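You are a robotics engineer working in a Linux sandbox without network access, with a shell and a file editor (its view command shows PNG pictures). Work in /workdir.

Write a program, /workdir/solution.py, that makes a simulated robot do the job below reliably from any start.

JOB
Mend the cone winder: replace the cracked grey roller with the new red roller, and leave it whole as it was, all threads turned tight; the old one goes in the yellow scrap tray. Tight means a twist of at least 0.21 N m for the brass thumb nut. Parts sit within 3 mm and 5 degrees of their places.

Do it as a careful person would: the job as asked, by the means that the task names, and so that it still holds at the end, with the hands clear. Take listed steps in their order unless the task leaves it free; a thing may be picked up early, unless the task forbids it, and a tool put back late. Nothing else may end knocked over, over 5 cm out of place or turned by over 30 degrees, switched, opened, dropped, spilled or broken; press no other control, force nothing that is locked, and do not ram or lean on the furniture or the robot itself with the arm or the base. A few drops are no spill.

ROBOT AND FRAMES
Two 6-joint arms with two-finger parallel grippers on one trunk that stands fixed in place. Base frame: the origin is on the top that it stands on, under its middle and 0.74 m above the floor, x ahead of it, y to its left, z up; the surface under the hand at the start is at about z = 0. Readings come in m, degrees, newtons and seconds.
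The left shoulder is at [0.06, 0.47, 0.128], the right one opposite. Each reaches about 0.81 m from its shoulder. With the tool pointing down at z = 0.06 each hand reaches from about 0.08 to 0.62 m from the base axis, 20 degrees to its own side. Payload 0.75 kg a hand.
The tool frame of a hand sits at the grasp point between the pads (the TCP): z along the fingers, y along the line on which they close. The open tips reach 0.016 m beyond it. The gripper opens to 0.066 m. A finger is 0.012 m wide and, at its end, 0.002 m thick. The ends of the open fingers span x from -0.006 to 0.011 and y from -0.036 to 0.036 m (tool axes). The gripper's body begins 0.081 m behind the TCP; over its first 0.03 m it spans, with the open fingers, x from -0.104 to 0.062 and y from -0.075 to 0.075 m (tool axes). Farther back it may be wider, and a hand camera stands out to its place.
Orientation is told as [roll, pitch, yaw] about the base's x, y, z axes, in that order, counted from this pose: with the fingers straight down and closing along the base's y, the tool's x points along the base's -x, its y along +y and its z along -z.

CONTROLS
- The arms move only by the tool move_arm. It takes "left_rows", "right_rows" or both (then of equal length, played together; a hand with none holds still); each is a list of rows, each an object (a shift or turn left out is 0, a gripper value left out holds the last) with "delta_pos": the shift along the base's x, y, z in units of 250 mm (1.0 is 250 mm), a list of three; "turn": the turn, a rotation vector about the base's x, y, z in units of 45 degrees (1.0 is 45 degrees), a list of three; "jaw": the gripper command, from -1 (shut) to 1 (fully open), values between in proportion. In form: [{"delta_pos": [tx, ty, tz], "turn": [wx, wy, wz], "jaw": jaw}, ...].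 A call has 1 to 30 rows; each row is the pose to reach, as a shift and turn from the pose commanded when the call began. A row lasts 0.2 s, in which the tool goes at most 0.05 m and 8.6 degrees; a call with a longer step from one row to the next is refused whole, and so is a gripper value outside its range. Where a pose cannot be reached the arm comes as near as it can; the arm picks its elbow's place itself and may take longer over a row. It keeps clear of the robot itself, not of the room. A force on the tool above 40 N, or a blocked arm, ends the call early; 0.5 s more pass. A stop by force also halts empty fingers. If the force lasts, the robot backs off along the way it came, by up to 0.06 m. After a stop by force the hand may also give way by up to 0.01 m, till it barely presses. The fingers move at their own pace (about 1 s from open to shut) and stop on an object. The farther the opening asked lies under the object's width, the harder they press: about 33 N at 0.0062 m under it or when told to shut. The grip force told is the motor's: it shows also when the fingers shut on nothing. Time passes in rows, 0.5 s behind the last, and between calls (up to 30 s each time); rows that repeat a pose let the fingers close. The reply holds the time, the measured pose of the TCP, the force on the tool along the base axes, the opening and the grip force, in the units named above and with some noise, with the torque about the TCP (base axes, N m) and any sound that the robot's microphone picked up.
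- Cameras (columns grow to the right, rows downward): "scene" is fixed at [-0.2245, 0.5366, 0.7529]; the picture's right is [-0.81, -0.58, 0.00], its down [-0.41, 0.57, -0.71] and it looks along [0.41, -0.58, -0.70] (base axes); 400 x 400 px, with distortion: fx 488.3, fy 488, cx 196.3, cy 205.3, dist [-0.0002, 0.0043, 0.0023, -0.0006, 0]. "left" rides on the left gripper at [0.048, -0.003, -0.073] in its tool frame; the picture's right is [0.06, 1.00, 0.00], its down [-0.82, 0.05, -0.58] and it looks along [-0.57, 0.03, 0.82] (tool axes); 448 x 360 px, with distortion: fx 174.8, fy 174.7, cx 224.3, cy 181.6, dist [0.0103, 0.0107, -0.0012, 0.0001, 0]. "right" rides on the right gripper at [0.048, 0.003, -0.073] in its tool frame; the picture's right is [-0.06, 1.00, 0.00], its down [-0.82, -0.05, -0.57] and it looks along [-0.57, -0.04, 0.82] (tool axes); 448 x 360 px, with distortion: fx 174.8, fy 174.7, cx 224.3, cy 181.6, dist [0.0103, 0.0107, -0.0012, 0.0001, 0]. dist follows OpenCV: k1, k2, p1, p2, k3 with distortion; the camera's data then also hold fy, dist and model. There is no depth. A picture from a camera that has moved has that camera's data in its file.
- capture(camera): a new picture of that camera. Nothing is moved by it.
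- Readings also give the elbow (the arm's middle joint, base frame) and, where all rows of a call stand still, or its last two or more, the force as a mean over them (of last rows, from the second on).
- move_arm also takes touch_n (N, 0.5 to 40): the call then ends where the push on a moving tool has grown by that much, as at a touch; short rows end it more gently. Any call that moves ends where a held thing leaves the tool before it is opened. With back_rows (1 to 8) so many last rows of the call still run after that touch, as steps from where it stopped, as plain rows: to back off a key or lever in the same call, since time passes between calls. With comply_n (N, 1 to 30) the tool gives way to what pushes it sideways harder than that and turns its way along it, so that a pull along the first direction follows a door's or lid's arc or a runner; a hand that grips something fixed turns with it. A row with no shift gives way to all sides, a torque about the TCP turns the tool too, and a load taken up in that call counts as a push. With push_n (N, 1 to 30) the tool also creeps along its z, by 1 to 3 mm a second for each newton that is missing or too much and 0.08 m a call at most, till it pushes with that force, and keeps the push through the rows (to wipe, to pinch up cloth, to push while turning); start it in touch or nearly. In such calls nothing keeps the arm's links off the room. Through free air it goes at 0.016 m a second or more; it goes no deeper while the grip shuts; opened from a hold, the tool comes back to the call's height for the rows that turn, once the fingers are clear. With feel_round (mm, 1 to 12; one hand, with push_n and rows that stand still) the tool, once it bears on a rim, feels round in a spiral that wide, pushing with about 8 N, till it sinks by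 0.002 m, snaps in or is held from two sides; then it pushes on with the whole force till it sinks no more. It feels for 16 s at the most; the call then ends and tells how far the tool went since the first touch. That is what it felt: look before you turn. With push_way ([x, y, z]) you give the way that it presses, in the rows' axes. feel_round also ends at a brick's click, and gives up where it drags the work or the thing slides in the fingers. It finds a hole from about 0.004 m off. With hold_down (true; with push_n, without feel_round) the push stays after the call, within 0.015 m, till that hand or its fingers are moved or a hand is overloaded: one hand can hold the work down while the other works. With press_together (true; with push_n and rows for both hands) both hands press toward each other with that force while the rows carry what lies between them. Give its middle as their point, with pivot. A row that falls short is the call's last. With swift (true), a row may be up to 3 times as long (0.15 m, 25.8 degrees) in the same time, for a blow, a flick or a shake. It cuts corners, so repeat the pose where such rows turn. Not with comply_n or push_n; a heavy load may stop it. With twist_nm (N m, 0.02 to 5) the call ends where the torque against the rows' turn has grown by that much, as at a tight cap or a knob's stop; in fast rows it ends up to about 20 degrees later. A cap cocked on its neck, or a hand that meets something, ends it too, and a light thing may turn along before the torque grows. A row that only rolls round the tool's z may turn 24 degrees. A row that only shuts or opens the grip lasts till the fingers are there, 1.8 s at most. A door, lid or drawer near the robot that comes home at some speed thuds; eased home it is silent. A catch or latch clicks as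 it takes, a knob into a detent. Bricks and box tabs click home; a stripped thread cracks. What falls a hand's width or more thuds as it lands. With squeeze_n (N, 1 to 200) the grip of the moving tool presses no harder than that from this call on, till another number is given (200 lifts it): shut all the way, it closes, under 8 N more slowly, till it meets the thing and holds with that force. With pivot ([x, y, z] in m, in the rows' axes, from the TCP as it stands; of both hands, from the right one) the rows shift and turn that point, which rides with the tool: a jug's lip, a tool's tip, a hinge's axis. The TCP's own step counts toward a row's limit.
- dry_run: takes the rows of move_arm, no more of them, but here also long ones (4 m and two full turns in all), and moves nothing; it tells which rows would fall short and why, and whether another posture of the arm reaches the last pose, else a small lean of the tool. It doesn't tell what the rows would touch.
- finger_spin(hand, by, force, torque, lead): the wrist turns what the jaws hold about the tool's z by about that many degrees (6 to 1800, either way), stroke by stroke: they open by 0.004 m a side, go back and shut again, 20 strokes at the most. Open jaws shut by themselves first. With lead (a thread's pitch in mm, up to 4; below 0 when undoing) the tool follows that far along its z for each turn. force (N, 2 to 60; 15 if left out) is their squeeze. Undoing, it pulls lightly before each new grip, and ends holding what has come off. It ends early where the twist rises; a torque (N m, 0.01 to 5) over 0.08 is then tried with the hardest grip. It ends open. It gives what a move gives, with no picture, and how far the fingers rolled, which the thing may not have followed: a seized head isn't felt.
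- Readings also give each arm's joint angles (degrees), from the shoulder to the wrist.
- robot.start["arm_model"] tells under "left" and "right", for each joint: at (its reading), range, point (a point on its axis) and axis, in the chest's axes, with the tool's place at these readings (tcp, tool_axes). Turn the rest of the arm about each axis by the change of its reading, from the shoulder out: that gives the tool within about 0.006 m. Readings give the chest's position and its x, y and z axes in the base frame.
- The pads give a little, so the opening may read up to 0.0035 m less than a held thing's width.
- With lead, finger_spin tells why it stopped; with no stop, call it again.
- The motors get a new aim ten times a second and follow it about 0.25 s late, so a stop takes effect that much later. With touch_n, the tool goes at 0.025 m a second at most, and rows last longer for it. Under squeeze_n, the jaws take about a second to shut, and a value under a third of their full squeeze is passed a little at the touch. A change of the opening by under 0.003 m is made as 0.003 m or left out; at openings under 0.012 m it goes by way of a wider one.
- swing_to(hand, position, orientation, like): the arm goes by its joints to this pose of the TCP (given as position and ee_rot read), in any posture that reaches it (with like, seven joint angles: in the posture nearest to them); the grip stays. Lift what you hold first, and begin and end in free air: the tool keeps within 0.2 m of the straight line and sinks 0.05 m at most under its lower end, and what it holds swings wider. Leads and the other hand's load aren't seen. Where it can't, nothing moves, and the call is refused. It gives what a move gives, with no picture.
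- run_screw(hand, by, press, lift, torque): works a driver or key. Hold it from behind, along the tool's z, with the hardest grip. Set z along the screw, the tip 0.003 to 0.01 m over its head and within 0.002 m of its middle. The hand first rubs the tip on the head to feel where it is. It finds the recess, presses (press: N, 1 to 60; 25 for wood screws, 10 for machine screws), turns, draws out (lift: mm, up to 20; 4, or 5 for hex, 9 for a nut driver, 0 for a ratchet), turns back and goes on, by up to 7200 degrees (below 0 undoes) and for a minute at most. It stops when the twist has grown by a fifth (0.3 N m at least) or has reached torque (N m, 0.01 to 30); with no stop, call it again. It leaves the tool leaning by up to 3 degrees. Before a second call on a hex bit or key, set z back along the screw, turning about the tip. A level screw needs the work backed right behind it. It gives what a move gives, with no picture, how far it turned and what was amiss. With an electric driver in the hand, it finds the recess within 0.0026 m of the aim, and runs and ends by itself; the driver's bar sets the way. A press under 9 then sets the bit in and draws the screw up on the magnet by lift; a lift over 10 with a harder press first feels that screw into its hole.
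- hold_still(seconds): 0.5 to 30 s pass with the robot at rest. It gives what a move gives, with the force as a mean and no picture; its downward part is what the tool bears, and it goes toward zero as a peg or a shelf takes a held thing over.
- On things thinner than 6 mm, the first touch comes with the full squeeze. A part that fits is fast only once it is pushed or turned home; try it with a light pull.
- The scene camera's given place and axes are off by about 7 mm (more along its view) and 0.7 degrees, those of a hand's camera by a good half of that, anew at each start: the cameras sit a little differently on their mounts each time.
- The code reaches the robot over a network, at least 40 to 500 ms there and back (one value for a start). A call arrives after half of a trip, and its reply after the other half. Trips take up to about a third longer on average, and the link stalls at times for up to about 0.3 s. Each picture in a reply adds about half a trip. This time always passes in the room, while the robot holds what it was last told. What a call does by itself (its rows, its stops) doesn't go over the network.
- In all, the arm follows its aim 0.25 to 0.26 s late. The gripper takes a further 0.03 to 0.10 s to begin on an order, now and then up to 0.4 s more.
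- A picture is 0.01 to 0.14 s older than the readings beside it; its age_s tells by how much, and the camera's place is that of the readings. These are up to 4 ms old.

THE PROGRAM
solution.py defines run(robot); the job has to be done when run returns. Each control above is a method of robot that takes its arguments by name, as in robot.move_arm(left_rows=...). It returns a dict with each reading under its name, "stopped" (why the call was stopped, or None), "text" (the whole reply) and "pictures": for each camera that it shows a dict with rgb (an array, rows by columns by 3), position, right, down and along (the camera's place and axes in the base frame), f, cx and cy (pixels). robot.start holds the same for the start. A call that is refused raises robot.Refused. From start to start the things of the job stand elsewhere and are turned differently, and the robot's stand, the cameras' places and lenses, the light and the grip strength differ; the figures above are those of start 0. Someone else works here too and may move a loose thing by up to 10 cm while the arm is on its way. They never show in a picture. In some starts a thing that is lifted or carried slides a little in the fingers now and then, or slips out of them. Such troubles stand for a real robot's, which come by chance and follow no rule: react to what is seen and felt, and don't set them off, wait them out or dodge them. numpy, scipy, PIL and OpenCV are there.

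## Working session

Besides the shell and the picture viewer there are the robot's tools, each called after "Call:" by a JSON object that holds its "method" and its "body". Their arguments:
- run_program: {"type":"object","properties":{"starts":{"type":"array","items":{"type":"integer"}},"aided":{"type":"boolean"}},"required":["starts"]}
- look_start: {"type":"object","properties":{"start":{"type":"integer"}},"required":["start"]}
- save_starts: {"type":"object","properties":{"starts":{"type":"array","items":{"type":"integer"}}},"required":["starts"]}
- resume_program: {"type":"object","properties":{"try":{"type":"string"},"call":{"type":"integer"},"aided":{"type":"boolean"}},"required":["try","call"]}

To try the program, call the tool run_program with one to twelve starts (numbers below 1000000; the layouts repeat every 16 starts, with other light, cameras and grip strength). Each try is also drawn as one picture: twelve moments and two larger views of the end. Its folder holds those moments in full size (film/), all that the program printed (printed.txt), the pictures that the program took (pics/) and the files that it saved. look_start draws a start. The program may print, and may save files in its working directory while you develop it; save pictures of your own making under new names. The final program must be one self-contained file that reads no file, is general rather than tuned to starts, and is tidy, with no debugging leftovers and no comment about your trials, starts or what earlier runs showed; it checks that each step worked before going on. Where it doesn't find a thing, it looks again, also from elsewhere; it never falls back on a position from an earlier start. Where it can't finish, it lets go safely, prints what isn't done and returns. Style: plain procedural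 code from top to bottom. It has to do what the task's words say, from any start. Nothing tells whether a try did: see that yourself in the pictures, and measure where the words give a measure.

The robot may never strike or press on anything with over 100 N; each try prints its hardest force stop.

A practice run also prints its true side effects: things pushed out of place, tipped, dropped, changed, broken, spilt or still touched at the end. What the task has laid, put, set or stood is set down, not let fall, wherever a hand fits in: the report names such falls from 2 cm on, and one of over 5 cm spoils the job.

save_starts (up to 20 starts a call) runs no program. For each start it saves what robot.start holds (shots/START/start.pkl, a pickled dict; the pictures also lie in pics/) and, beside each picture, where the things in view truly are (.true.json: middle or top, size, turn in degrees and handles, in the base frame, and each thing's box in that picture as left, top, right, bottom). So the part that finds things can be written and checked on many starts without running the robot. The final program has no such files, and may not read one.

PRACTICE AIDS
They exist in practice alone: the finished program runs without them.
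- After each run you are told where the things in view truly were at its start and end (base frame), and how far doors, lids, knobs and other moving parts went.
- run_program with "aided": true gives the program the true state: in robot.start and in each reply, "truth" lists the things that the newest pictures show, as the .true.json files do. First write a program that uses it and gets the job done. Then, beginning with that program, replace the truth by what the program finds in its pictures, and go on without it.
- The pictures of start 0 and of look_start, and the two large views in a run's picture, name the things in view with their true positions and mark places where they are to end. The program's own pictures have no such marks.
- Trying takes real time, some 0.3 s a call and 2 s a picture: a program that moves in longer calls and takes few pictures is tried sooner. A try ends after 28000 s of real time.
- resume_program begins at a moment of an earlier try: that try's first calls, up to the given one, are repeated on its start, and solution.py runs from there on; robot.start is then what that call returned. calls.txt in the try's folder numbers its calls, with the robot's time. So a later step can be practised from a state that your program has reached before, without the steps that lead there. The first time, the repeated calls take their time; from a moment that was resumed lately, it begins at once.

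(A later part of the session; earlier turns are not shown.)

```bash
cd /workdir; cat src/a_geom.py src/b_arm.py
```

```text
"""Mend the cone winder: swap the cracked grey roller for the new red one."""
from itertools import islice, product
from types import SimpleNamespace

import cv2
import numpy as np
from scipy import ndimage
from scipy.spatial.transform import Rotation

MM = 1e-3
DEG = np.pi / 180


# ---------------------------------------------------------------- poses

def frame(rot=None, pos=(0, 0, 0)):
    pose = np.eye(4)
    if rot is not None:
        pose[:3, :3] = rot
    pose[:3, 3] = pos
    return pose


def turn(vector):
    return cv2.Rodrigues(np.array(vector, float))[0]


def shift(x, y, z):
    return frame(pos=(x, y, z))


def twist(six):
    return frame(turn(six[3:]), six[:3])


def flat(x, y, yaw=0.0, z=0.0):
    """The pose of a thing that stands upright."""
    return frame(turn([0, 0, yaw]), (x, y, z))


def down(yaw, lean=0.0):
    """The pose of a tool that points down, its tips leaning away from its camera."""
    return frame(turn([0, 0, yaw]) @ turn([0, -lean, 0]) @ np.diag([-1.0, 1.0, -1.0]))


def inverse(pose):
    return frame(pose[:3, :3].T, -pose[:3, :3].T @ pose[:3, 3])


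def apply(pose, points):
    return np.asarray(points) @ pose[:3, :3].T + pose[:3, 3]


def gap(a, b):
    """The shift and the turn from pose a to pose b, in their common axes."""
    return np.r_[b[:3, 3] - a[:3, 3], Rotation.from_matrix(b[:3, :3] @ a[:3, :3].T).as_rotvec()]


def moved(pose, six):
    return frame(turn(six[3:]) @ pose[:3, :3], pose[:3, 3] + six[:3])


def raised(pose, height):
    return shift(0, 0, height) @ pose


def yaw_of(pose):
    return np.arctan2(-pose[0, 1], pose[1, 1])


def wrap(angle, period=2 * np.pi):
    return (angle + period / 2) % period - period / 2


def squared_up(axes):
    u, _, vt = np.linalg.svd(np.array(axes, float).T)
    return u @ vt


def solve(residuals, start, sigma, mean=None, soft=None, rounds=4):
    """Robust Gauss-Newton with a Gaussian prior; gives the values and their information matrix."""
    x = np.array(start, float)
    sigma = np.asarray(sigma, float)
    mean = np.zeros(len(x)) if mean is None else mean
    for _ in range(rounds):
        r = residuals(x)
        jac = np.array([(residuals(x + 1e-6 * e) - r) / 1e-6 for e in np.eye(len(x))]).T
        step = np.zeros(len(x))
        for _ in range(3):
            weight = np.ones(len(r)) if soft is None else 1 / (1 + ((r + jac @ step) / soft) ** 2)
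            info = jac.T @ (jac * weight[:, None])
            step = -np.linalg.solve(info + np.diag(sigma ** -2), jac.T @ (weight * r) + (x - mean) / sigma ** 2)
        x += step
    return x, info


# ---------------------------------------------------------------- arms

JOINTS = [0, 1, 3, 4, 5, 6]                                     # the third reading is no joint
RUB = np.array([0.27, 0.7, 2.1, 0.08, 0.37, 0.05])              # each joint's friction, in N m
LOAD_RUB = np.array([0, 0.29, 0, 0, 0, 0])                      # and how much more per N m of weight
TRAIL = np.array([0.5, 0.39, 0.145, 0.8, 0.33, 3.0]) * DEG      # how far it trails its command per N m of that
SAG = np.array([0, 0.14, 0.07, 0, 0, 0]) * DEG                  # per N m of weight, seen by the motors
LEAST = np.array([0, 0.5, 0.2, 0, 0, 0]) * DEG                  # the heavy joints make no smaller steps
WIGGLE = np.array([0.6, 0, 0, 0, 0.8, 2.0]) * DEG               # enough to shift a held part within its play
FELT = [1, 2, 4]                                                # the joints whose friction shows in the readings
OPEN = 0.066

# An arm's calibration: camera mount (6), joint zeros (6), unread flex per N m (6).
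CAL_MEAN = np.r_[np.zeros(12), np.array([0, 0.05, 0.05, 0.3, 0.3, 0]) * DEG]
CAL_SIGMA = np.r_[[4 * MM] * 3, [0.4 * DEG] * 3, [2.5 * DEG] * 6,
                  np.array([0.001, 0.04, 0.04, 0.4, 0.4, 0.001]) * DEG]


def read_pose(reply, name):
    rot = Rotation.from_euler("xyz", reply[name + "_ee_rot"], degrees=True).as_matrix()
    return frame(rot, reply[name + "_position"]) @ down(0)


def camera_pose(picture):
    return frame(squared_up([picture["right"], picture["down"], picture["along"]]), picture["position"])


def make_arm(robot, name):
    start = robot.start
    model = start["arm_model"][name]
    chest = frame(squared_up(start["chest axes"]), start["chest position"])
    axes = np.array(model["axis"])[JOINTS] @ chest[:3, :3].T
    arm = SimpleNamespace(
        robot=robot, name=name, zero=np.array(model["at"])[JOINTS] * DEG,
        axes=axes / np.linalg.norm(axes, axis=1)[:, None], points=apply(chest, np.array(model["point"])[JOINTS]),
        home=chest @ frame(squared_up(model["tool_axes"]), model["tcp"]),
        mount=inverse(read_pose(start, name)) @ camera_pose(start["pictures"][name]),
        cal=CAL_MEAN.copy(), play=np.zeros(6), jaw=1.0, held=None, grip=None, tied=False, winder=None, keep_out=[])
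    take_reply(arm, start)
    arm.aim = aim_for(arm, arm.q, arm.play)
    return arm


def forward(arm, q):
    """The tool's pose, the Jacobian and the joints' places at these joint angles."""
    pose, axes, points = np.eye(4), [], []
    for axis, point, angle in zip(arm.axes, arm.points, q - arm.zero):
        axes.append(pose[:3, :3] @ axis)
        points.append(apply(pose, point))
        rot = turn(axis * angle)
        pose = pose @ frame(rot, point - rot @ point)
    pose = pose @ arm.home
    axes, points = np.array(axes), np.array(points)
    return pose, np.vstack([np.cross(axes, pose[:3, 3] - points).T, axes.T]), points


def backward(arm, pose, q):
    """Joint angles near q that reach the pose, or come as near as they can."""
    for _ in range(25):
        now, jac, _ = forward(arm, q)
        miss = gap(now, pose)
        if np.abs(miss).max() < 2e-5:
            break
        step = np.linalg.solve(jac.T @ jac + 1e-6 * np.eye(6), jac.T @ miss)
        q = q + step * min(1, 0.3 / np.abs(step).max())
    return q


def weight_torque(arm, q):
    pose, jac, points = forward(arm, q)
    masses = [(2, 0.8, (points[1] + points[2]) / 2), (4, 0.9, (points[2] + points[4]) / 2),
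              (6, 0.9, apply(pose, [0, 0, -0.12]))]
    torque = np.zeros(6)
    for count, mass, centre in masses:
        lever = np.cross(centre - points[:count], [0, 0, -9.81 * mass])
        torque[:count] += (jac[3:, :count].T * lever).sum(1)
    return torque


def bend(cal, torque):
    """How far the true joint angles lie from the motors' readings."""
    return cal[6:12] + cal[12:18] * torque


def true_pose(arm, q):
    return forward(arm, q + bend(arm.cal, weight_torque(arm, q)))[0]


def true_mount(arm, cal):
    return moved(arm.mount, cal[:6])


def take_reply(arm, reply):
    name = arm.name
    arm.reply = reply
    arm.q = backward(arm, read_pose(reply, name), np.array(reply[name + "_joint angles"])[JOINTS] * DEG)
    arm.pose = true_pose(arm, arm.q)
    arm.width = reply[name + "_gripper_width"]
    _, jac, points = forward(arm, arm.q)
    levers = np.cross(jac[3:].T, points[4] - points)
    arm.effort = (0.1 * weight_torque(arm, arm.q) - levers @ reply[name + "_contact_force"]
                  - jac[3:].T @ reply[name + "_ft_torque"])


def friction(arm, q):
    return RUB + LOAD_RUB * np.abs(weight_torque(arm, q))


def support(arm):
    """The upward force on the tool that the friction of shoulder and elbow doesn't explain."""
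    rub = friction(arm, arm.q)
    forces = -(arm.effort - np.clip(arm.effort, -rub, rub))[1:3] / forward(arm, arm.q)[1][2, 1:3]
    return forces[np.abs(forces).argmax()]


def aim_for(arm, q, play):
    return q + play - SAG * weight_torque(arm, q)


def joints_for(arm, pose, q):
    """The readings near q at which the tool truly has this pose."""
    offset = bend(arm.cal, weight_torque(arm, q))
    return backward(arm, pose, q + offset) - offset


def rows_for(arm, aims):
    origin = forward(arm, arm.aim)[0]
    steps = [gap(origin, forward(arm, aim)[0]) for aim in aims]
    return {arm.name + "_rows": [{"delta_pos": list(step[:3] / 0.25), "turn": list(step[3:] / (45 * DEG)),
                                  "jaw": arm.jaw} for step in steps]}


def reaches(arm, *poses):
    """Whether the arm gets through these poses with its elbow bent and without meeting the robot itself."""
    path = np.array([joints_for(arm, pose, arm.q) for pose in poses])
    return path[:, 2].min() > 45 * DEG and "short" not in arm.robot.dry_run(**rows_for(arm, path))["text"]


def send(arm, path, plays, **options):
    """Runs a path of joint angles, each commanded that far ahead of its joint as plays tell."""
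    offset = arm.aim - aim_for(arm, arm.q, arm.play)
    aims = [aim_for(arm, q, play) + offset for q, play in zip(path, plays)]
    take_reply(arm, arm.robot.move_arm(**rows_for(arm, aims), **options))
    stopped = bool(arm.reply["stopped"])
    arm.aim, arm.play = aims[-1], path[-1] + plays[-1] - arm.q
    if stopped:
        arm.play = SAG * weight_torque(arm, arm.q)
        arm.aim = arm.q
    if not arm.tied:
        band = TRAIL * friction(arm, arm.q)
        arm.play = np.clip(arm.play, -band, band)
        arm.play[FELT] = np.clip(TRAIL * arm.effort, -2 * band, 2 * band)[FELT]
        arm.aim = arm.aim + (1 if stopped else 0.2) * (aim_for(arm, arm.q, arm.play) - arm.aim)
    return not stopped


def follow(arm, poses, **options):
    """Runs through these true poses, leading each joint by its friction."""
    path, plays = [], []
    q, play = arm.q, arm.play
    for pose in poses:
        ahead = joints_for(arm, pose, q)
        band = TRAIL * friction(arm, ahead)
        play = np.clip(play + 12 * (ahead - q), -band, band)
        q = ahead
        path.append(q)
        plays.append(play)
    return send(arm, path, plays, **options)


def travel(arm, goals, pace):
    """Goes through these poses, starting and ending each call gently; pace is the longest row."""
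    poses = [arm.pose, *goals]
    ways = np.array([gap(a, b) for a, b in zip(poses, goals)])
    ends = np.r_[0, np.linalg.norm(ways.reshape(-1, 2, 3) / [[pace], [6 * DEG]], axis=2).max(1).cumsum()]
    calls = int(ends[-1] / 18) + 1
    t = np.linspace(0, 1, int(1.5 * ends[-1] / calls) + 5)[1:]
    for call in range(calls):
        marks = np.interp((call + t * t * (3 - 2 * t)) * ends[-1] / calls, ends, range(len(ends)))
        legs = np.minimum(marks.astype(int), len(ways) - 1)
        if not follow(arm, [moved(poses[k], ways[k] * (mark - k)) for k, mark in zip(legs, marks)]):
            return False
    return True


def miss_at(pose, goal, point):
    """The shift and turn left from pose to goal, at a point that rides with the tool."""
    return gap(pose @ shift(*point), goal @ shift(*point))


def step_to(arm, q, pace=2 * MM, **options):
    """A short move by the joints; one that isn't to move is left slack."""
    step, band = q - arm.q, TRAIL * friction(arm, q)
    band[1:3] += np.clip(np.sign(step) * arm.play - band, 0, [0, 1.6 * DEG, 0.6 * DEG, 0, 0, 0])[1:3]
    play = np.clip(10 * step, -band, band)
    way = gap(forward(arm, arm.q + arm.play)[0], forward(arm, q + play)[0])
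    count = int(np.clip(max(np.linalg.norm(way[:3]) / pace, np.linalg.norm(way[3:]) / (7.5 * DEG)) + 1, 2, 28))
    parts = np.r_[1:count + 1, count, count] / count
    return send(arm, [arm.q + step * u for u in parts],
                [arm.play + (play - arm.play) * min(1, 2 * u) for u in parts], **options)


def nudge(arm, goal, point=(0, 0, 0), rise=None, **options):
    """Brings the point over its goal and rises by so much, if it can be without the heavy joints."""
    goal = raised(goal, 0 if rise is None else rise - miss_at(arm.pose, goal, point)[2])
    for resting in ([], [1], [1, 2])[2 if rise == 0 else 0:]:
        q, free = arm.q.copy(), np.setdiff1d(range(6), resting)
        weight = 1 / np.array([0.1 * MM, 0.1 * MM, 0.1 * MM if 2 in free else 1, 0.4 * DEG, 0.4 * DEG, 0.1 * DEG])
        for _ in range(4):
            pose, jac = true_pose(arm, q), forward(arm, q)[1]
            jac[:3] += np.cross(jac[3:].T, pose[:3, :3] @ point).T
            miss = miss_at(pose, goal, point)
            q[free] += np.linalg.lstsq(jac[:, free] * weight[:, None], miss * weight, rcond=None)[0]
        heaviest = len(resting) + 1
        if abs(q - arm.q)[heaviest] >= LEAST[heaviest] or abs(rise or 0) > 5 * MM:
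            break
    return step_to(arm, q, **options)


def settle(arm, goal, point=(0, 0, 0), within=0.4 * MM, height=1.5 * MM, tries=8):
    """Brings the point that rides with the tool onto its place at a nearby goal; False if something is in the way."""
    for left in range(tries, 0, -1):
        miss = miss_at(arm.pose, goal, point)
        coarse = (abs(miss[2]) > height or np.hypot(*miss[3:5]) > 1 * DEG) and left > 2
        if not coarse and np.hypot(*miss[:2]) < within and abs(miss[5]) < 0.6 * DEG:
            break
        if not nudge(arm, goal, point, None if coarse else 0):
            return False
    return np.linalg.norm(miss_at(arm.pose, goal, point)[:3]) < height + 3 * MM


def slide(arm, goal, point=(0, 0, 0), stride=8 * MM, force=4):
    """Goes straight up or down to the goal, keeping the point on its upright line; False if it is held back."""
    way = np.sign(miss_at(arm.pose, goal, point)[2])
    for _ in range(int(3 * abs(miss_at(arm.pose, goal, point)[2]) / stride) + 5):
        left = way * miss_at(arm.pose, goal, point)[2]
        if left < 1.2 * MM:
            return True
        if not nudge(arm, goal, point, way * left / np.ceil(left / stride)) or -way * support(arm) > force:
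            return False
    return way * miss_at(arm.pose, goal, point)[2] < 3 * MM


def dip(arm, depth):
    """Lowers the tool a little by the shoulder alone, which keeps it best on its line."""
    q = arm.q.copy()
    q[1] -= depth / forward(arm, q)[1][2, 1]
    return step_to(arm, q)


def wiggle(arm):
    """Keeps pressing as it does, and rubs the tool to and fro by the light joints, each at its own rate."""
    phases = np.linspace(0, 2 * np.pi, 29)[1:, None] * [1, 0, 0, 0, 4, 3]
    return send(arm, arm.q + np.sin(phases) * WIGGLE, [arm.play] * len(phases))


def set_jaw(arm, width, **options):
    arm.jaw = float(np.clip(2 * width / OPEN - 1, -1, 1))
    take_reply(arm, arm.robot.move_arm(**{arm.name + "_rows": [{"jaw": arm.jaw}]}, **options))


def capture(arm):
    """A picture from the hand's camera, with the arm's state at that moment."""
    picture = arm.robot.capture(camera=arm.name)["pictures"][arm.name]
    q = backward(arm, camera_pose(picture) @ inverse(arm.mount), arm.q)
    view = SimpleNamespace(picture=picture, image=picture["rgb"].astype(np.float32), q=q,
                           torque=weight_torque(arm, q), width=arm.width)
    aim_view(arm, view)
    return view


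def aim_view(arm, view):
    view.tool = forward(arm, view.q + bend(arm.cal, view.torque))[0]
    view.camera = view.tool @ true_mount(arm, arm.cal)
```

```bash
cd /workdir; sed -n 1,480p src/f_job.py
```

```text
# ---------------------------------------------------------------- getting about

class Trouble(Exception):
    """A step did not work."""


def must(worked, why):
    if not worked:
        raise Trouble(why)


HAND_YAW = {"left": -90 * DEG, "right": 90 * DEG}  # keeps the gripper's long side off the far edge of the table
LOOKOUTS = {"right": [(0.18, -0.15), (0.19, -0.3), (0.33, -0.5), (0.18, -0.02)],
            "left": [(0.18, 0.24), (0.18, 0.08), (0.25, 0.33)]}
GATE = (0.19, -0.31)     # the way between the winder and the right arm's side of the table
SIDE = -0.42             # where that side begins
FAR, EDGE = 0.31, -0.34  # the leaflet stands in the corner beyond these
CORNER = [wedge(FAR / MM, 700, EDGE / MM, 300, 275, (100, 0))]
POLE = cone(0, 0, 45, 0, 45, 400)


def polar(arm, point):
    """A point's distance and bearing from the arm's shoulder."""
    dx, dy = point[:2] - arm.points[0, :2]
    return np.hypot(dx, dy), np.arctan2(dy, dx)


def lean_to(arm, x, y, height=0.0):
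    """How far the hand has to lean outward to get to a place with its elbow still well bent."""
    distance = polar(arm, np.array([x, y]))[0] + 0.7 * max(height - 0.15, 0)
    return np.interp(distance, [0.433, 0.66], [-10 * DEG, 38 * DEG])


def apart(a, b):
    return np.hypot(*(a[:2, 3] - b[:2, 3]))


def lowest(arm, pose):
    """The height of the fingertips, or of the underside of what they hold."""
    if arm.held:
        return apply(pose @ arm.grip, corners_of(*FORMS[arm.held].shape))[:, 2].min()
    return apply(pose, TIPS)[2]


def holds(arm):
    return abs(arm.width - FORMS[arm.held].width) < 4 * MM


def check_hold(arm):
    must(not arm.held or holds(arm), "the %s slipped" % arm.held)


def move(arm, *goals, pace=0.03):
    arrived = travel(arm, goals, pace)
    check_hold(arm)
    must(arrived, "the %s arm was stopped: %s" % (arm.name, arm.reply["stopped"]))


def hand_points(width):
    """Points all over the two fingers and the gripper's body, in the tool's frame."""
    fingers = [ndimage.zoom(hull.reshape(2, 2, 2, 3), (4, 2.5, 1.5, 1), order=1) for hull in finger_hulls(width)]
    gripper = np.mgrid[-104:66:18j, -75:75:16j, -80:-150:2j].reshape(3, -1).T * MM
    return np.r_[np.reshape(fingers, (-1, 3)), gripper]


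def obstacles(job, arm, but=None):
    """The bodies of the winder and of the loose parts."""
    bodies = [] if arm.winder is None else placed(winder_bodies(job.fitted), arm.winder)
    for name, (kind, pose) in job.places.items():
        bodies += [] if name == but else placed(FORMS[kind].shape, pose)
    return bodies


def cells_of(points):
    """Where points lie on a map of 2 m by 2 m round the robot, in millimetres."""
    return np.int32(np.clip(points[:, :2] / MM + 1000.5, 0, 1999))


def relief(bodies, margin):
    """The map of the bodies' heights, with each body widened by margin."""
    sections = []
    for each in bodies:
        rings = np.linspace(each.low, each.high, 2 + int(np.linalg.norm((each.high - each.low).mean(0)) / 0.015))
        sections += list(np.hstack([rings[:-1], rings[1:]]))
    heights = np.full((2000, 2000), -1, np.float32)
    for corners in sorted(sections, key=lambda corners: corners[:, 2].max()):
        hull, top = cv2.convexHull(cells_of(corners)), corners[:, 2].max()
        cv2.fillConvexPoly(heights, hull, top)
        cv2.polylines(heights, [hull], True, top, max(round(2 * margin / MM), 1))
    return heights


def headroom(heights, points):
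    """How far the points lie above a map of heights."""
    columns, rows = cells_of(points).T
    return (points[:, 2] - heights[rows, columns]).min()


def at_height(arm, pose, height):
    return raised(pose, height - lowest(arm, pose))


def waypoints(arm, goal):
    """Closely spaced poses on the way to the goal."""
    stops = [arm.pose, goal]
    if arm.name == "right" and (arm.pose[1, 3] < SIDE) != (goal[1, 3] < SIDE):
        stops.insert(1, shift(*GATE, goal[2, 3]) @ down(HAND_YAW["right"]))
    for k in reversed(range(1, len(stops))):
        a, b = stops[k - 1:k + 1]
        if abs(yaw_of(a) - yaw_of(b)) > 150 * DEG:  # the wrist can't roll right round
            stops.insert(k, shift(*(a + b)[:3, 3] / 2) @ down((yaw_of(a) + yaw_of(b)) / 2))
    poses = stops[:1]
    for a, b in zip(stops, stops[1:]):
        way = gap(a, b)
        count = int(max(np.hypot(*way[:2]) / 0.02, np.linalg.norm(way[3:]) / (12 * DEG))) + 1
        poses += [moved(a, way * (k + 1) / count) for k in range(count)]
    return poses


def go_over(job, arm, goal):
    """Goes to the goal, or above it where it lies low; a part is carried no higher than it has to be."""
    poses, ground = waypoints(arm, goal), relief(obstacles(job, arm), 0.02)
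    points = hand_points(max(arm.width, (arm.jaw + 1) * OPEN / 2))
    if arm.held:
        points = np.r_[points, apply(arm.grip, corners_of(*FORMS[arm.held].shape))]
    ends = [lowest(arm, arm.pose), lowest(arm, goal)]
    needs = [0.012 - headroom(ground, apply(at_height(arm, pose, 0), points)) for pose in poses]
    needs = np.maximum(ndimage.maximum_filter1d(needs, 3), 0.03 if arm.held else max(0.1, min(ends)))
    needs[[0, -1]] = np.maximum(needs[[0, -1]], ends)
    steps = np.arange(len(poses))
    heights = (needs - 0.02 * np.abs(steps - steps[:, None])).max(1)
    if heights[0] > ends[0] + 5 * MM:
        move(arm, at_height(arm, arm.pose, heights[0]), pace=0.015)
    move(arm, *[at_height(arm, pose, height) for pose, height in zip(poses[1:], heights[1:])])


def look_down(job, arm, x, y, height=0.22):
    """A picture from above a place, or from as near as the leaflet and the robot itself allow."""
    if x > FAR - 0.04 and y > EDGE - 0.12:
        x, y = (x, EDGE - 0.12) if y < EDGE else (FAR - 0.04, y)
    x = max(x, np.interp(abs(y), [0.1, 0.2, 0.3, 0.38], [0.15, 0.06, 0.06, 0.21]))
    go_over(job, arm, shift(x, y, height) @ down(HAND_YAW[arm.name], lean_to(arm, x, y, height)))
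    return capture(arm)


def retire(job, arm):
    x, y = (0.25, 0.35) if arm.name == "left" else (0.24, -0.39)
    go_over(job, arm, shift(x, y, 0.24) @ down(HAND_YAW[arm.name] / 2))


# ---------------------------------------------------------------- finding the winder

UNKNOWN = np.r_[[20 * MM] * 2, 15 * MM, [4 * DEG] * 2, 6 * DEG]    # how far a thing may lie from a guess
LOOSE = np.r_[[8 * MM] * 2, 4 * MM, [1.5 * DEG] * 2, 6 * DEG]
TILTED = np.r_[[8 * MM] * 2, 4 * MM, [10 * DEG] * 2, 6 * DEG]
RESTING = np.r_[[8 * MM] * 2, 0.8 * MM, [1 * DEG] * 2, 6 * DEG]
KNOWN = np.r_[[3 * MM] * 2, 1.5 * MM, [0.3 * DEG] * 2, 1 * DEG]
SEATED = np.r_[[0.7 * MM] * 2, 5 * MM, [1 * DEG] * 2, 2 * DEG]
CAUGHT = np.r_[[2.5 * MM] * 2, 5 * MM, [8 * DEG] * 3]
IN_HAND = np.r_[4 * MM, 0.5 * MM, 1.5 * MM, 0.5 * DEG, 1.5 * DEG, 0.5 * DEG]
SLID = np.r_[10 * MM, 2 * MM, 6 * MM, 0.5 * DEG, 1.5 * DEG, 0.5 * DEG]
ASKEW = np.r_[6 * MM, 1 * MM, 6 * MM, 8 * DEG, 12 * DEG, 1 * DEG]


def level(pose, height=0.0):
    return flat(*pose[:2, 3], yaw_of(pose), height)


def blind(arm, view, margin=2):
    return hidden(view, [(FORMS[arm.held].shape, view.tool @ arm.grip)] if arm.held else [], margin)


def is_good(found, count, share=0.6):
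    """Whether that share of a fit's edges match, and that many of them; fewer do where the share is higher."""
    return found.share > share and merit(found) >= share * count


def merit(found):
    return found.share * found.count


def best(fits):
    return max(fits, key=merit)


def find(view, bodies, mask, near, radius, period, sigma, ignored=0):
    """The fits of a thing at this pose and all round it; ignored pixels start no fit."""
    cell = 4 * MM if np.abs(bodies[-1].low).max() > 0.065 else 2 * MM
    yaws = np.arange(0, max(period, DEG), 5 * DEG)
    return [fit(view, bodies, pose, sigma, mask, (10, 7, 5, 3, 2, 2) if cell > 3 * MM else (5, 3, 2, 2))
            for pose in [near] + search(view, bodies, mask | ignored, near[:3, 3], radius, yaws, cell, 5)]


def find_winder(job, arm, sigma):
    for x, y in LOOKOUTS[arm.name][::3] * 2 if arm.name == "right" else [(0.18, 0.08), (0.2, 0.15)] * 2:
        view = look_down(job, arm, x, y, 0.25)
        found = best(find(view, winder_bodies(job.fitted), blind(arm, view, 6), flat(x, y), 0.3, ONE_WAY, sigma))
        if is_good(found, 80):
            arm.winder = level(found.pose)
            return
    raise Trouble("the winder is not to be seen")


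def see_grip(job, arm, view):
    """Measures how the part in the hand sits; False if it isn't made out."""
    check_hold(arm)
    mask = hidden(view, [(winder_bodies(job.fitted, arm.held), arm.winder)] if arm.tied else [], 1)
    each, guess = FORMS[arm.held], view.tool @ arm.grip
    found = best(fit(view, each.shape, guess, IN_HAND, mask, reaches) for reaches in ((2, 2, 2), (5, 3, 2, 2)))
    if not is_good(found, 35, 0.75):
        wide = best(fit(view, each.shape, guess, sigma, mask, (16, 12, 8, 5, 3, 3, 2, 2), each.hold)
                    for sigma in (SLID, ASKEW))
        found = wide if merit(wide) > 1.3 * merit(found) else found
    seen = is_good(found, 35) or is_good(found, 130, 0.45)
    if seen:
        arm.grip = inverse(view.tool) @ found.pose
    return seen


def look(job, arm):
    """Measures the winder, and how the part in the hand sits, in one picture."""
    view = capture(arm)
    if arm.held:  # on the winder it may be too hidden
        must(see_grip(job, arm, view) or arm.tied, "the %s is not to be seen in the hand" % arm.held)
    bodies, mask = winder_bodies(job.fitted), blind(arm, view)
    found = fit(view, bodies, level(arm.winder), KNOWN, mask, (5, 3, 2, 2))
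    if not is_good(found, 60):
        found = best([found, fit(view, bodies, level(arm.winder), LOOSE, mask, (14, 10, 7, 5, 3, 2, 2))])
    must(is_good(found, 70, 0.48), "the winder is not where it was")
    arm.winder = found.pose
    return view


def seat_offset(job, arm, name, lifts, sigmas=(SEATED,)):
    """How far a part is seen from its place on the winder, at about one of these lifts; None if it isn't there."""
    view = look(job, arm)
    mask = hidden(view, [(winder_bodies(job.fitted, name), arm.winder)])
    seat = arm.winder @ PARTS[name].seat
    found = best(fit(view, FORMS[name].shape, raised(seat, lift), sigma, mask, (7, 5, 3, 2, 2))
                 for lift, sigma in product(lifts, sigmas))
    return gap(seat, found.pose) if is_good(found, 20) else None


# Looks that calibrate an arm: outward from the pin, sideways, height, roll, lean and opening.
SURVEY = [(-0.06, 0, 0.19, 0, -12, 0.066), (-0.1, 0, 0.13, 0, 0, 0.05), (-0.09, -0.03, 0.175, 35, 0, 0.04),
          (-0.02, 0, 0.18, -45, 0, 0.066), (0.02, 0, 0.185, -85, 0, 0.05), (0, 0, 0.185, -110, -15, 0.066),
          (-0.05, 0, 0.22, -30, 10, 0.033), (-0.02, 0, 0.18, 0, 25, 0.066)]


def survey(job, arm):
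    """Calibrates the arm on the winder, seen from several sides; False if the looks don't agree."""
    views, fits, fingers = [], [], None
    side = 1 if arm.name == "right" else -1
    for out, across, height, roll, lean, width in SURVEY:
        distance, bearing = polar(arm, arm.winder[:3, 3])
        reach = 0.52 + 0.2 * np.sin(min(lean, 20) * DEG) - 0.7 * (height - 0.13)
        goal = flat(*arm.points[0, :2], bearing) @ shift(min(distance + out, reach), side * across, height)
        arm.jaw = 2 * width / OPEN - 1
        if height > arm.pose[2, 3] + 0.03:
            move(arm, raised(arm.pose, 0.03))
        move(arm, goal @ down(side * roll * DEG, lean * DEG))
        view = capture(arm)
        found = fit(view, winder_bodies(job.fitted, reach=3), arm.winder, UNKNOWN / min(1 + len(views), 4),
                    hidden(view, margin=3), (14, 9, 5, 3, 2, 2))
        if not is_good(found, 60):
            continue
        views.append(view)
        fits.append(found)
        if len(views) in (1, 4, 7):
            fingers = fit_fingers(arm, views)
        arm.winder, misfits = calibrate(arm, views, fits, fingers)
    return len(views) >= 6 and misfits[1:].max() < 8


# ---------------------------------------------------------------- things on the table

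# Where the parts that come off are best put down, the room that each needs, and what it takes up along x and y.
SPOTS = {"far nut": (0.3, -0.485, 0.04, 0.016, 0.016), "near nut": (0.355, -0.485, 0.035, 0.016, 0.016),
         "bar": (0.3, -0.625, 0.07, 0.06, 0.016), "core": (0.395, -0.56, 0.06, 0.024, 0.024),
         "turning": (0.5, -0.62, 0.085, 0, 0)}
PUSH = 0.055                        # how far the fingers go to push a part out of a tight place
DECKS = np.array([2, 14, 32]) * MM  # the heights of the table or what lies flat on it, the base and the crank wheel


def choose_spots(job, arm):
    """Picks bare patches of table on the right arm's side: one for each part, and one to right a fallen part on."""
    cell = 4 * MM
    xs, ys = np.arange(0.1, 0.65, cell), np.arange(-0.8, -0.3, cell)
    gx, gy = np.meshgrid(xs, ys, indexing="ij")
    distance = np.hypot(gx - arm.points[0, 0], gy - arm.points[0, 1])
    wanted = (distance > 0.2) & (distance < 0.48) & (gx > 0.22) & (gy < SIDE - 0.035)
    bare = np.zeros(gx.shape, np.uint8)
    for x, y in [(0.32, -0.45), (0.4, -0.58)]:
        view = look_down(job, arm, x, y)
        pixels = plane_pixels(view, xs, ys, 0.0)
        light = np.log(cv2.GaussianBlur(sample(view.image, pixels), (0, 0), 0.8) + 10)
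        hue, seen = light - light.mean(2, keepdims=True), is_free(hidden(view, margin=4), pixels)
        usual = np.median(hue[seen & wanted], axis=0)
        bare |= seen & (np.linalg.norm(hue - usual, axis=2) < 0.5 * np.linalg.norm(usual) + 0.02)
    for name, (x, y, needs, half_x, half_y) in SPOTS.items():
        room = cv2.distanceTransform(bare, cv2.DIST_L2, 5) * cell
        if name == "turning":  # the hand leans far over toward +y
            room = np.minimum(room, np.roll(room, -int(0.12 / cell), axis=1))
        cost = np.hypot(gx - x, gy - y) + 20 * np.maximum(needs - room, 0) + 9 * ~wanted
        i, j = np.unravel_index(cost.argmin(), cost.shape)
        must(room[i, j] > 0.03, "there is no room on the table")
        job.spots[name] = flat(xs[i], ys[j], 0 if half_x > half_y else HAND_YAW["right"])
        bare[(np.abs(gx - xs[i]) < half_x) & (np.abs(gy - ys[j]) < half_y)] = 0


def find_tray(job, arm):
    for x, y in LOOKOUTS[arm.name] * 2:
        view = look_down(job, arm, x, y)
        found = best(find(view, TRAY, blind(arm, view, 3), flat(x, y), 0.22, np.pi / 2, LOOSE))
        if is_good(found, 50, 0.5):
            return found.pose
    raise Trouble("the tray is not to be seen")


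def find_keep_out(job, arm):
    """The room that the hand keeps out of: round the leaflet and behind it or, if that isn't made out, its corner."""
    view = look_down(job, arm, *LOOKOUTS[arm.name][0], 0.25)
    mask = hidden(view, [(winder_bodies(job.fitted), arm.winder)])
    fits = find(view, LEAFLET, mask, flat(FAR + 0.11, -0.06), 0.15, BOTH_WAYS, LOOSE)
    for found in sorted(fits, key=merit, reverse=True):
        yaw = wrap(yaw_of(found.pose), BOTH_WAYS)
        if is_good(found, 60, 0.7) and abs(yaw) < 25 * DEG:
            return placed(AROUND_LEAFLET, flat(*found.pose[:2, 3], yaw))
    return CORNER


def off_deck(arm, pose):
    """How far a loose part is seen from resting on the table, the winder's base or its crank wheel."""
    x, y, z = apply(inverse(arm.winder), pose[:3, 3])
    off_base, off_wheel = max(abs(x + 0.028) - 0.109, abs(y) - 0.064), np.hypot(x + 0.073, y) - 0.052
    under = [off_base > 0.006, off_base < 0.008 and off_wheel > 0, off_wheel < 0.02]
    return np.abs(z - DECKS[under]).min()


def is_vacant(job, arm, name, pose):
    """Whether a place lies within reach, and clear of the leaflet, the robot's pole and the other parts."""
    return (polar(arm, pose[:3, 3])[0] < 0.66 and headroom(relief(arm.keep_out + [POLE], 0), pose[None, :3, 3]) > 0
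            and all(apart(pose, at) > 0.02 for other, (_, at) in job.places.items() if other != name))


def fits_on_decks(arm, view, each, mask, near, radius, ignored):
    """A form's fits on each surface near a place."""
    fits = []
    for deck in DECKS[:3 if apart(near, arm.winder) < radius + 0.14 else 1]:
        area = (raised(near, deck - near[2, 3]), radius)
        if deck > DECKS[0] and radius > 0.12:
            area = (arm.winder @ shift(-0.028, 0, deck), 0.12)
        fits += find(view, each.shape, mask, *area, each.period, LOOSE, ignored)
    return fits


def fit_leaning(view, shape, mask, rough):
    """The fit of a part that leans on an edge, in a list, if it is clearly better than its rough upright fit."""
    pivot, tilts = shift(0, 0, 0.015), np.arange(-36, 37, 12) * DEG
    starts = [rough.pose @ pivot @ twist([0, 0, 0, *tilt, 0]) @ inverse(pivot) for tilt in product(tilts, tilts)]
    found = best(fit(view, shape, start, TILTED, mask, (7, 5, 3, 3, 2, 2), pivot[2, 3]) for start in starts)
    return [found] if found.share > rough.share + 0.15 else []


def see_loose(job, arm, view, name, near, radius, share, count):
    """The forms and poses in which a part shows near a place, with that share of its edges; the likeliest first."""
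    mask = hidden(view, [(winder_bodies(job.fitted)[:-len(BASE)], arm.winder)])
    hued = of_hue(view, PARTS[name].hue)
    ignored = 1 - cv2.dilate(np.uint8(hued), np.ones((9, 9)))
    falls = PARTS[name].falls if name in job.unsure else []
    may_lean = name in job.unsure and radius < 0.12 and apart(near, job.spots["turning"]) > 0.04
    sightings = []
    for kind, seen in [(name, view), *product(falls, (view, silhouette(view)))]:
        fits = fits_on_decks(arm, seen, FORMS[kind], mask, near, radius, ignored)
        if may_lean and seen is view and kind in (name, "upturned nut") and 0.35 < best(fits).share < 0.8:
            fits += fit_leaning(view, FORMS[kind].shape, mask, best(fits))
        for found in fits:
            filled, off = filled_share(view, FORMS[kind].shape, found.pose, mask, hued), off_deck(arm, found.pose)
            if (is_good(found, count, share) and (filled > 0.25 or is_good(found, 55, 0.55)) and off < 0.014
                    and is_vacant(job, arm, name, found.pose)):
                sightings.append((found.share + 0.5 * np.log(found.count) + 0.3 * filled - 12 * off, kind, found.pose))
    return [sighting[1:] for sighting in sorted(sightings, key=lambda sighting: -sighting[0])]


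def find_spare(job, arm, name):
    for x, y in LOOKOUTS[arm.name][1:] + LOOKOUTS[arm.name]:
        sightings = see_loose(job, arm, look_down(job, arm, x, y, 0.2), name, flat(x, y), 0.22, 0.5, 20)
        if sightings:
            job.places[name] = sightings[0]
            return
    raise Trouble("the %s is not to be seen" % name)


def opening_for(kind):
    return FORMS[kind].width + (0.02 if "core" in kind else 0.016)


def squared(kind, pose, yaw):
    """A form's pose between fingers that close on it at this yaw: they leave it only its tilt about their line."""
    hold, tilt = FORMS[kind].hold, np.arcsin(pose[:2, 2] @ [np.cos(yaw), np.sin(yaw)])
    rot = turn([0, 0, yaw]) @ turn([0, tilt if abs(tilt) > 5 * DEG else 0, 0])
    return frame(rot, apply(pose, [0, 0, hold])) @ shift(0, 0, -hold)


def reach_for(job, arm, name, kind, pose):
    """The tool's pose that takes a loose part from above with room for the hand; None if there is none."""
    each, usual = FORMS[kind], HAND_YAW[arm.name]
    middle = usual * 2 / 3  # of the yaws that the wrist reaches all over this side
    turns = np.r_[wrap(yaw_of(pose) - middle, np.pi)]
    if each.period == ROUND:
        downhill = wrap(np.arctan2(pose[1, 2], pose[0, 2]) - middle, np.pi)
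        turns = np.arange(-90, 115, 12) * DEG if pose[2, 2] > np.cos(15 * DEG) else np.r_[downhill]
    grounds = [relief(obstacles(job, arm, name) + arm.keep_out, margin) for margin in (4 * MM, 0)]
    points, alongs = hand_points(opening_for(kind)), [0, 0.036, -0.036] if kind == "bar" else [0]
    for along, ground, lean in product(alongs, grounds, np.r_[0, 15, -15, 30, -28, 40] * DEG):
        x, y, z = apply(pose, [along, 0, each.hold])
        for yaw in sorted(middle + turns, key=lambda yaw: abs(yaw - usual)):
            goal = flat(x, y, yaw, z - each.hold) @ inverse(grip_on(kind, lean))
            if headroom(ground, apply(goal, points)) > -4 * MM and reaches(arm, raised(goal, 0.09), goal):
                return goal
    return None


def close_in(job, arm, name, pose):
    """Comes down over a place as far as there is room; gives the form and pose of the part there and the way to it."""
    arm.jaw = 1.0
    view, goal = look_down(job, arm, *pose[:2, 3], 0.13), None
    for above, share, count in [(0.06, 0.5, 15), (0.03, 0.55, 22), (None, 0.6, 25)]:
        sightings = see_loose(job, arm, view, name, pose, 0.024, share, count)
        if not sightings:
            return None, None, None
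        kind, pose = sightings[0]
        way = reach_for(job, arm, name, kind, pose)
        goal = goal if way is None and above else way  # a closer look may still show room
        if goal is None or above is None:
            return kind, pose, goal
        arm.jaw = 2 * opening_for(kind) / OPEN - 1
        if apart(goal, arm.pose) > 0.01 or np.linalg.norm(gap(goal, arm.pose)[3:]) > 14 * DEG:
            go_over(job, arm, goal)
        move(arm, raised(goal, above))
        view = capture(arm)


def likely_places(job, arm, name):
    """Yields where a loose part was last, then where it seems to show from all over this arm's side."""
    last, tried = job.places[name][1], []
    yield last
    for x, y in sorted(LOOKOUTS[arm.name] + [tuple(last[:2, 3])], key=lambda at: np.hypot(*(at - last[:2, 3]))):
        arm.jaw = 1.0
        for _, pose in see_loose(job, arm, look_down(job, arm, x, y, 0.2), name, flat(x, y), 0.22, 0.4, 10)[:4]:
            if all(apart(pose, other) > 0.02 for other in tried):
                tried.append(pose)
                yield pose


def open_ways(bodies, corners):
    """The level directions in which a part with these corners can be pushed, those to the most room first."""
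    ways = [turn([0, 0, heading])[:, 0] for heading in np.arange(0, 360, 20) * DEG]
    grounds = [relief(bodies, margin) for margin in (0, 0.005, 0.012, 0.025, 0.04, 0.07)]
    free = np.array([[[headroom(ground, corners + length * way) > -4 * MM for length in (PUSH / 2, PUSH)]
                      for ground in grounds] for way in ways])
    return [ways[k] for k in np.argsort(-free.sum((1, 2))) if free[k, 0].all()]


def pushes_for(job, arm, name, kind, pose):
    """Yields the tool's poses at both ends of pushes with shut fingers that give a loose part more room."""
    shape, bodies = placed(FORMS[kind].shape, pose), obstacles(job, arm, name) + arm.keep_out + [POLE]
    corners, own, ground, hand = corners_of(*shape), relief(shape, 3 * MM), relief(bodies, 2 * MM), hand_points(0)
    middle = (corners.min(0) + corners.max(0)) / 2 * [1, 1, 0]
    heights = np.linspace(corners[:, 2].min() + 4 * MM, -headroom(own, middle[None]) - 6 * MM, 3)
    tilts = sorted(product(np.arange(-30, 31, 15) * DEG, repeat=2), key=np.linalg.norm)[:21]
    for tilt, way, height, aside, yaw in product(tilts, open_ways(bodies, corners), heights, (0, 6 * MM, -6 * MM),
                                                 HAND_YAW[arm.name] * np.r_[1, 0.5, 0, 1.5, 1.85]):
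        amid = twist([*middle + [aside * way[1], -aside * way[0], height], *tilt, 0]) @ down(yaw) @ shift(*-TIPS)
        points = apply(amid, hand)
        back = next(back for back in np.arange(0.01, 0.3, 0.004) if headroom(own, points - back * way) > 0)
        if all(headroom(ground, points + (step - back) * way) > 2 * MM for step in np.linspace(0, PUSH, 6)):
            yield shift(*-back * way) @ amid, shift(*(PUSH - back) * way) @ amid
```

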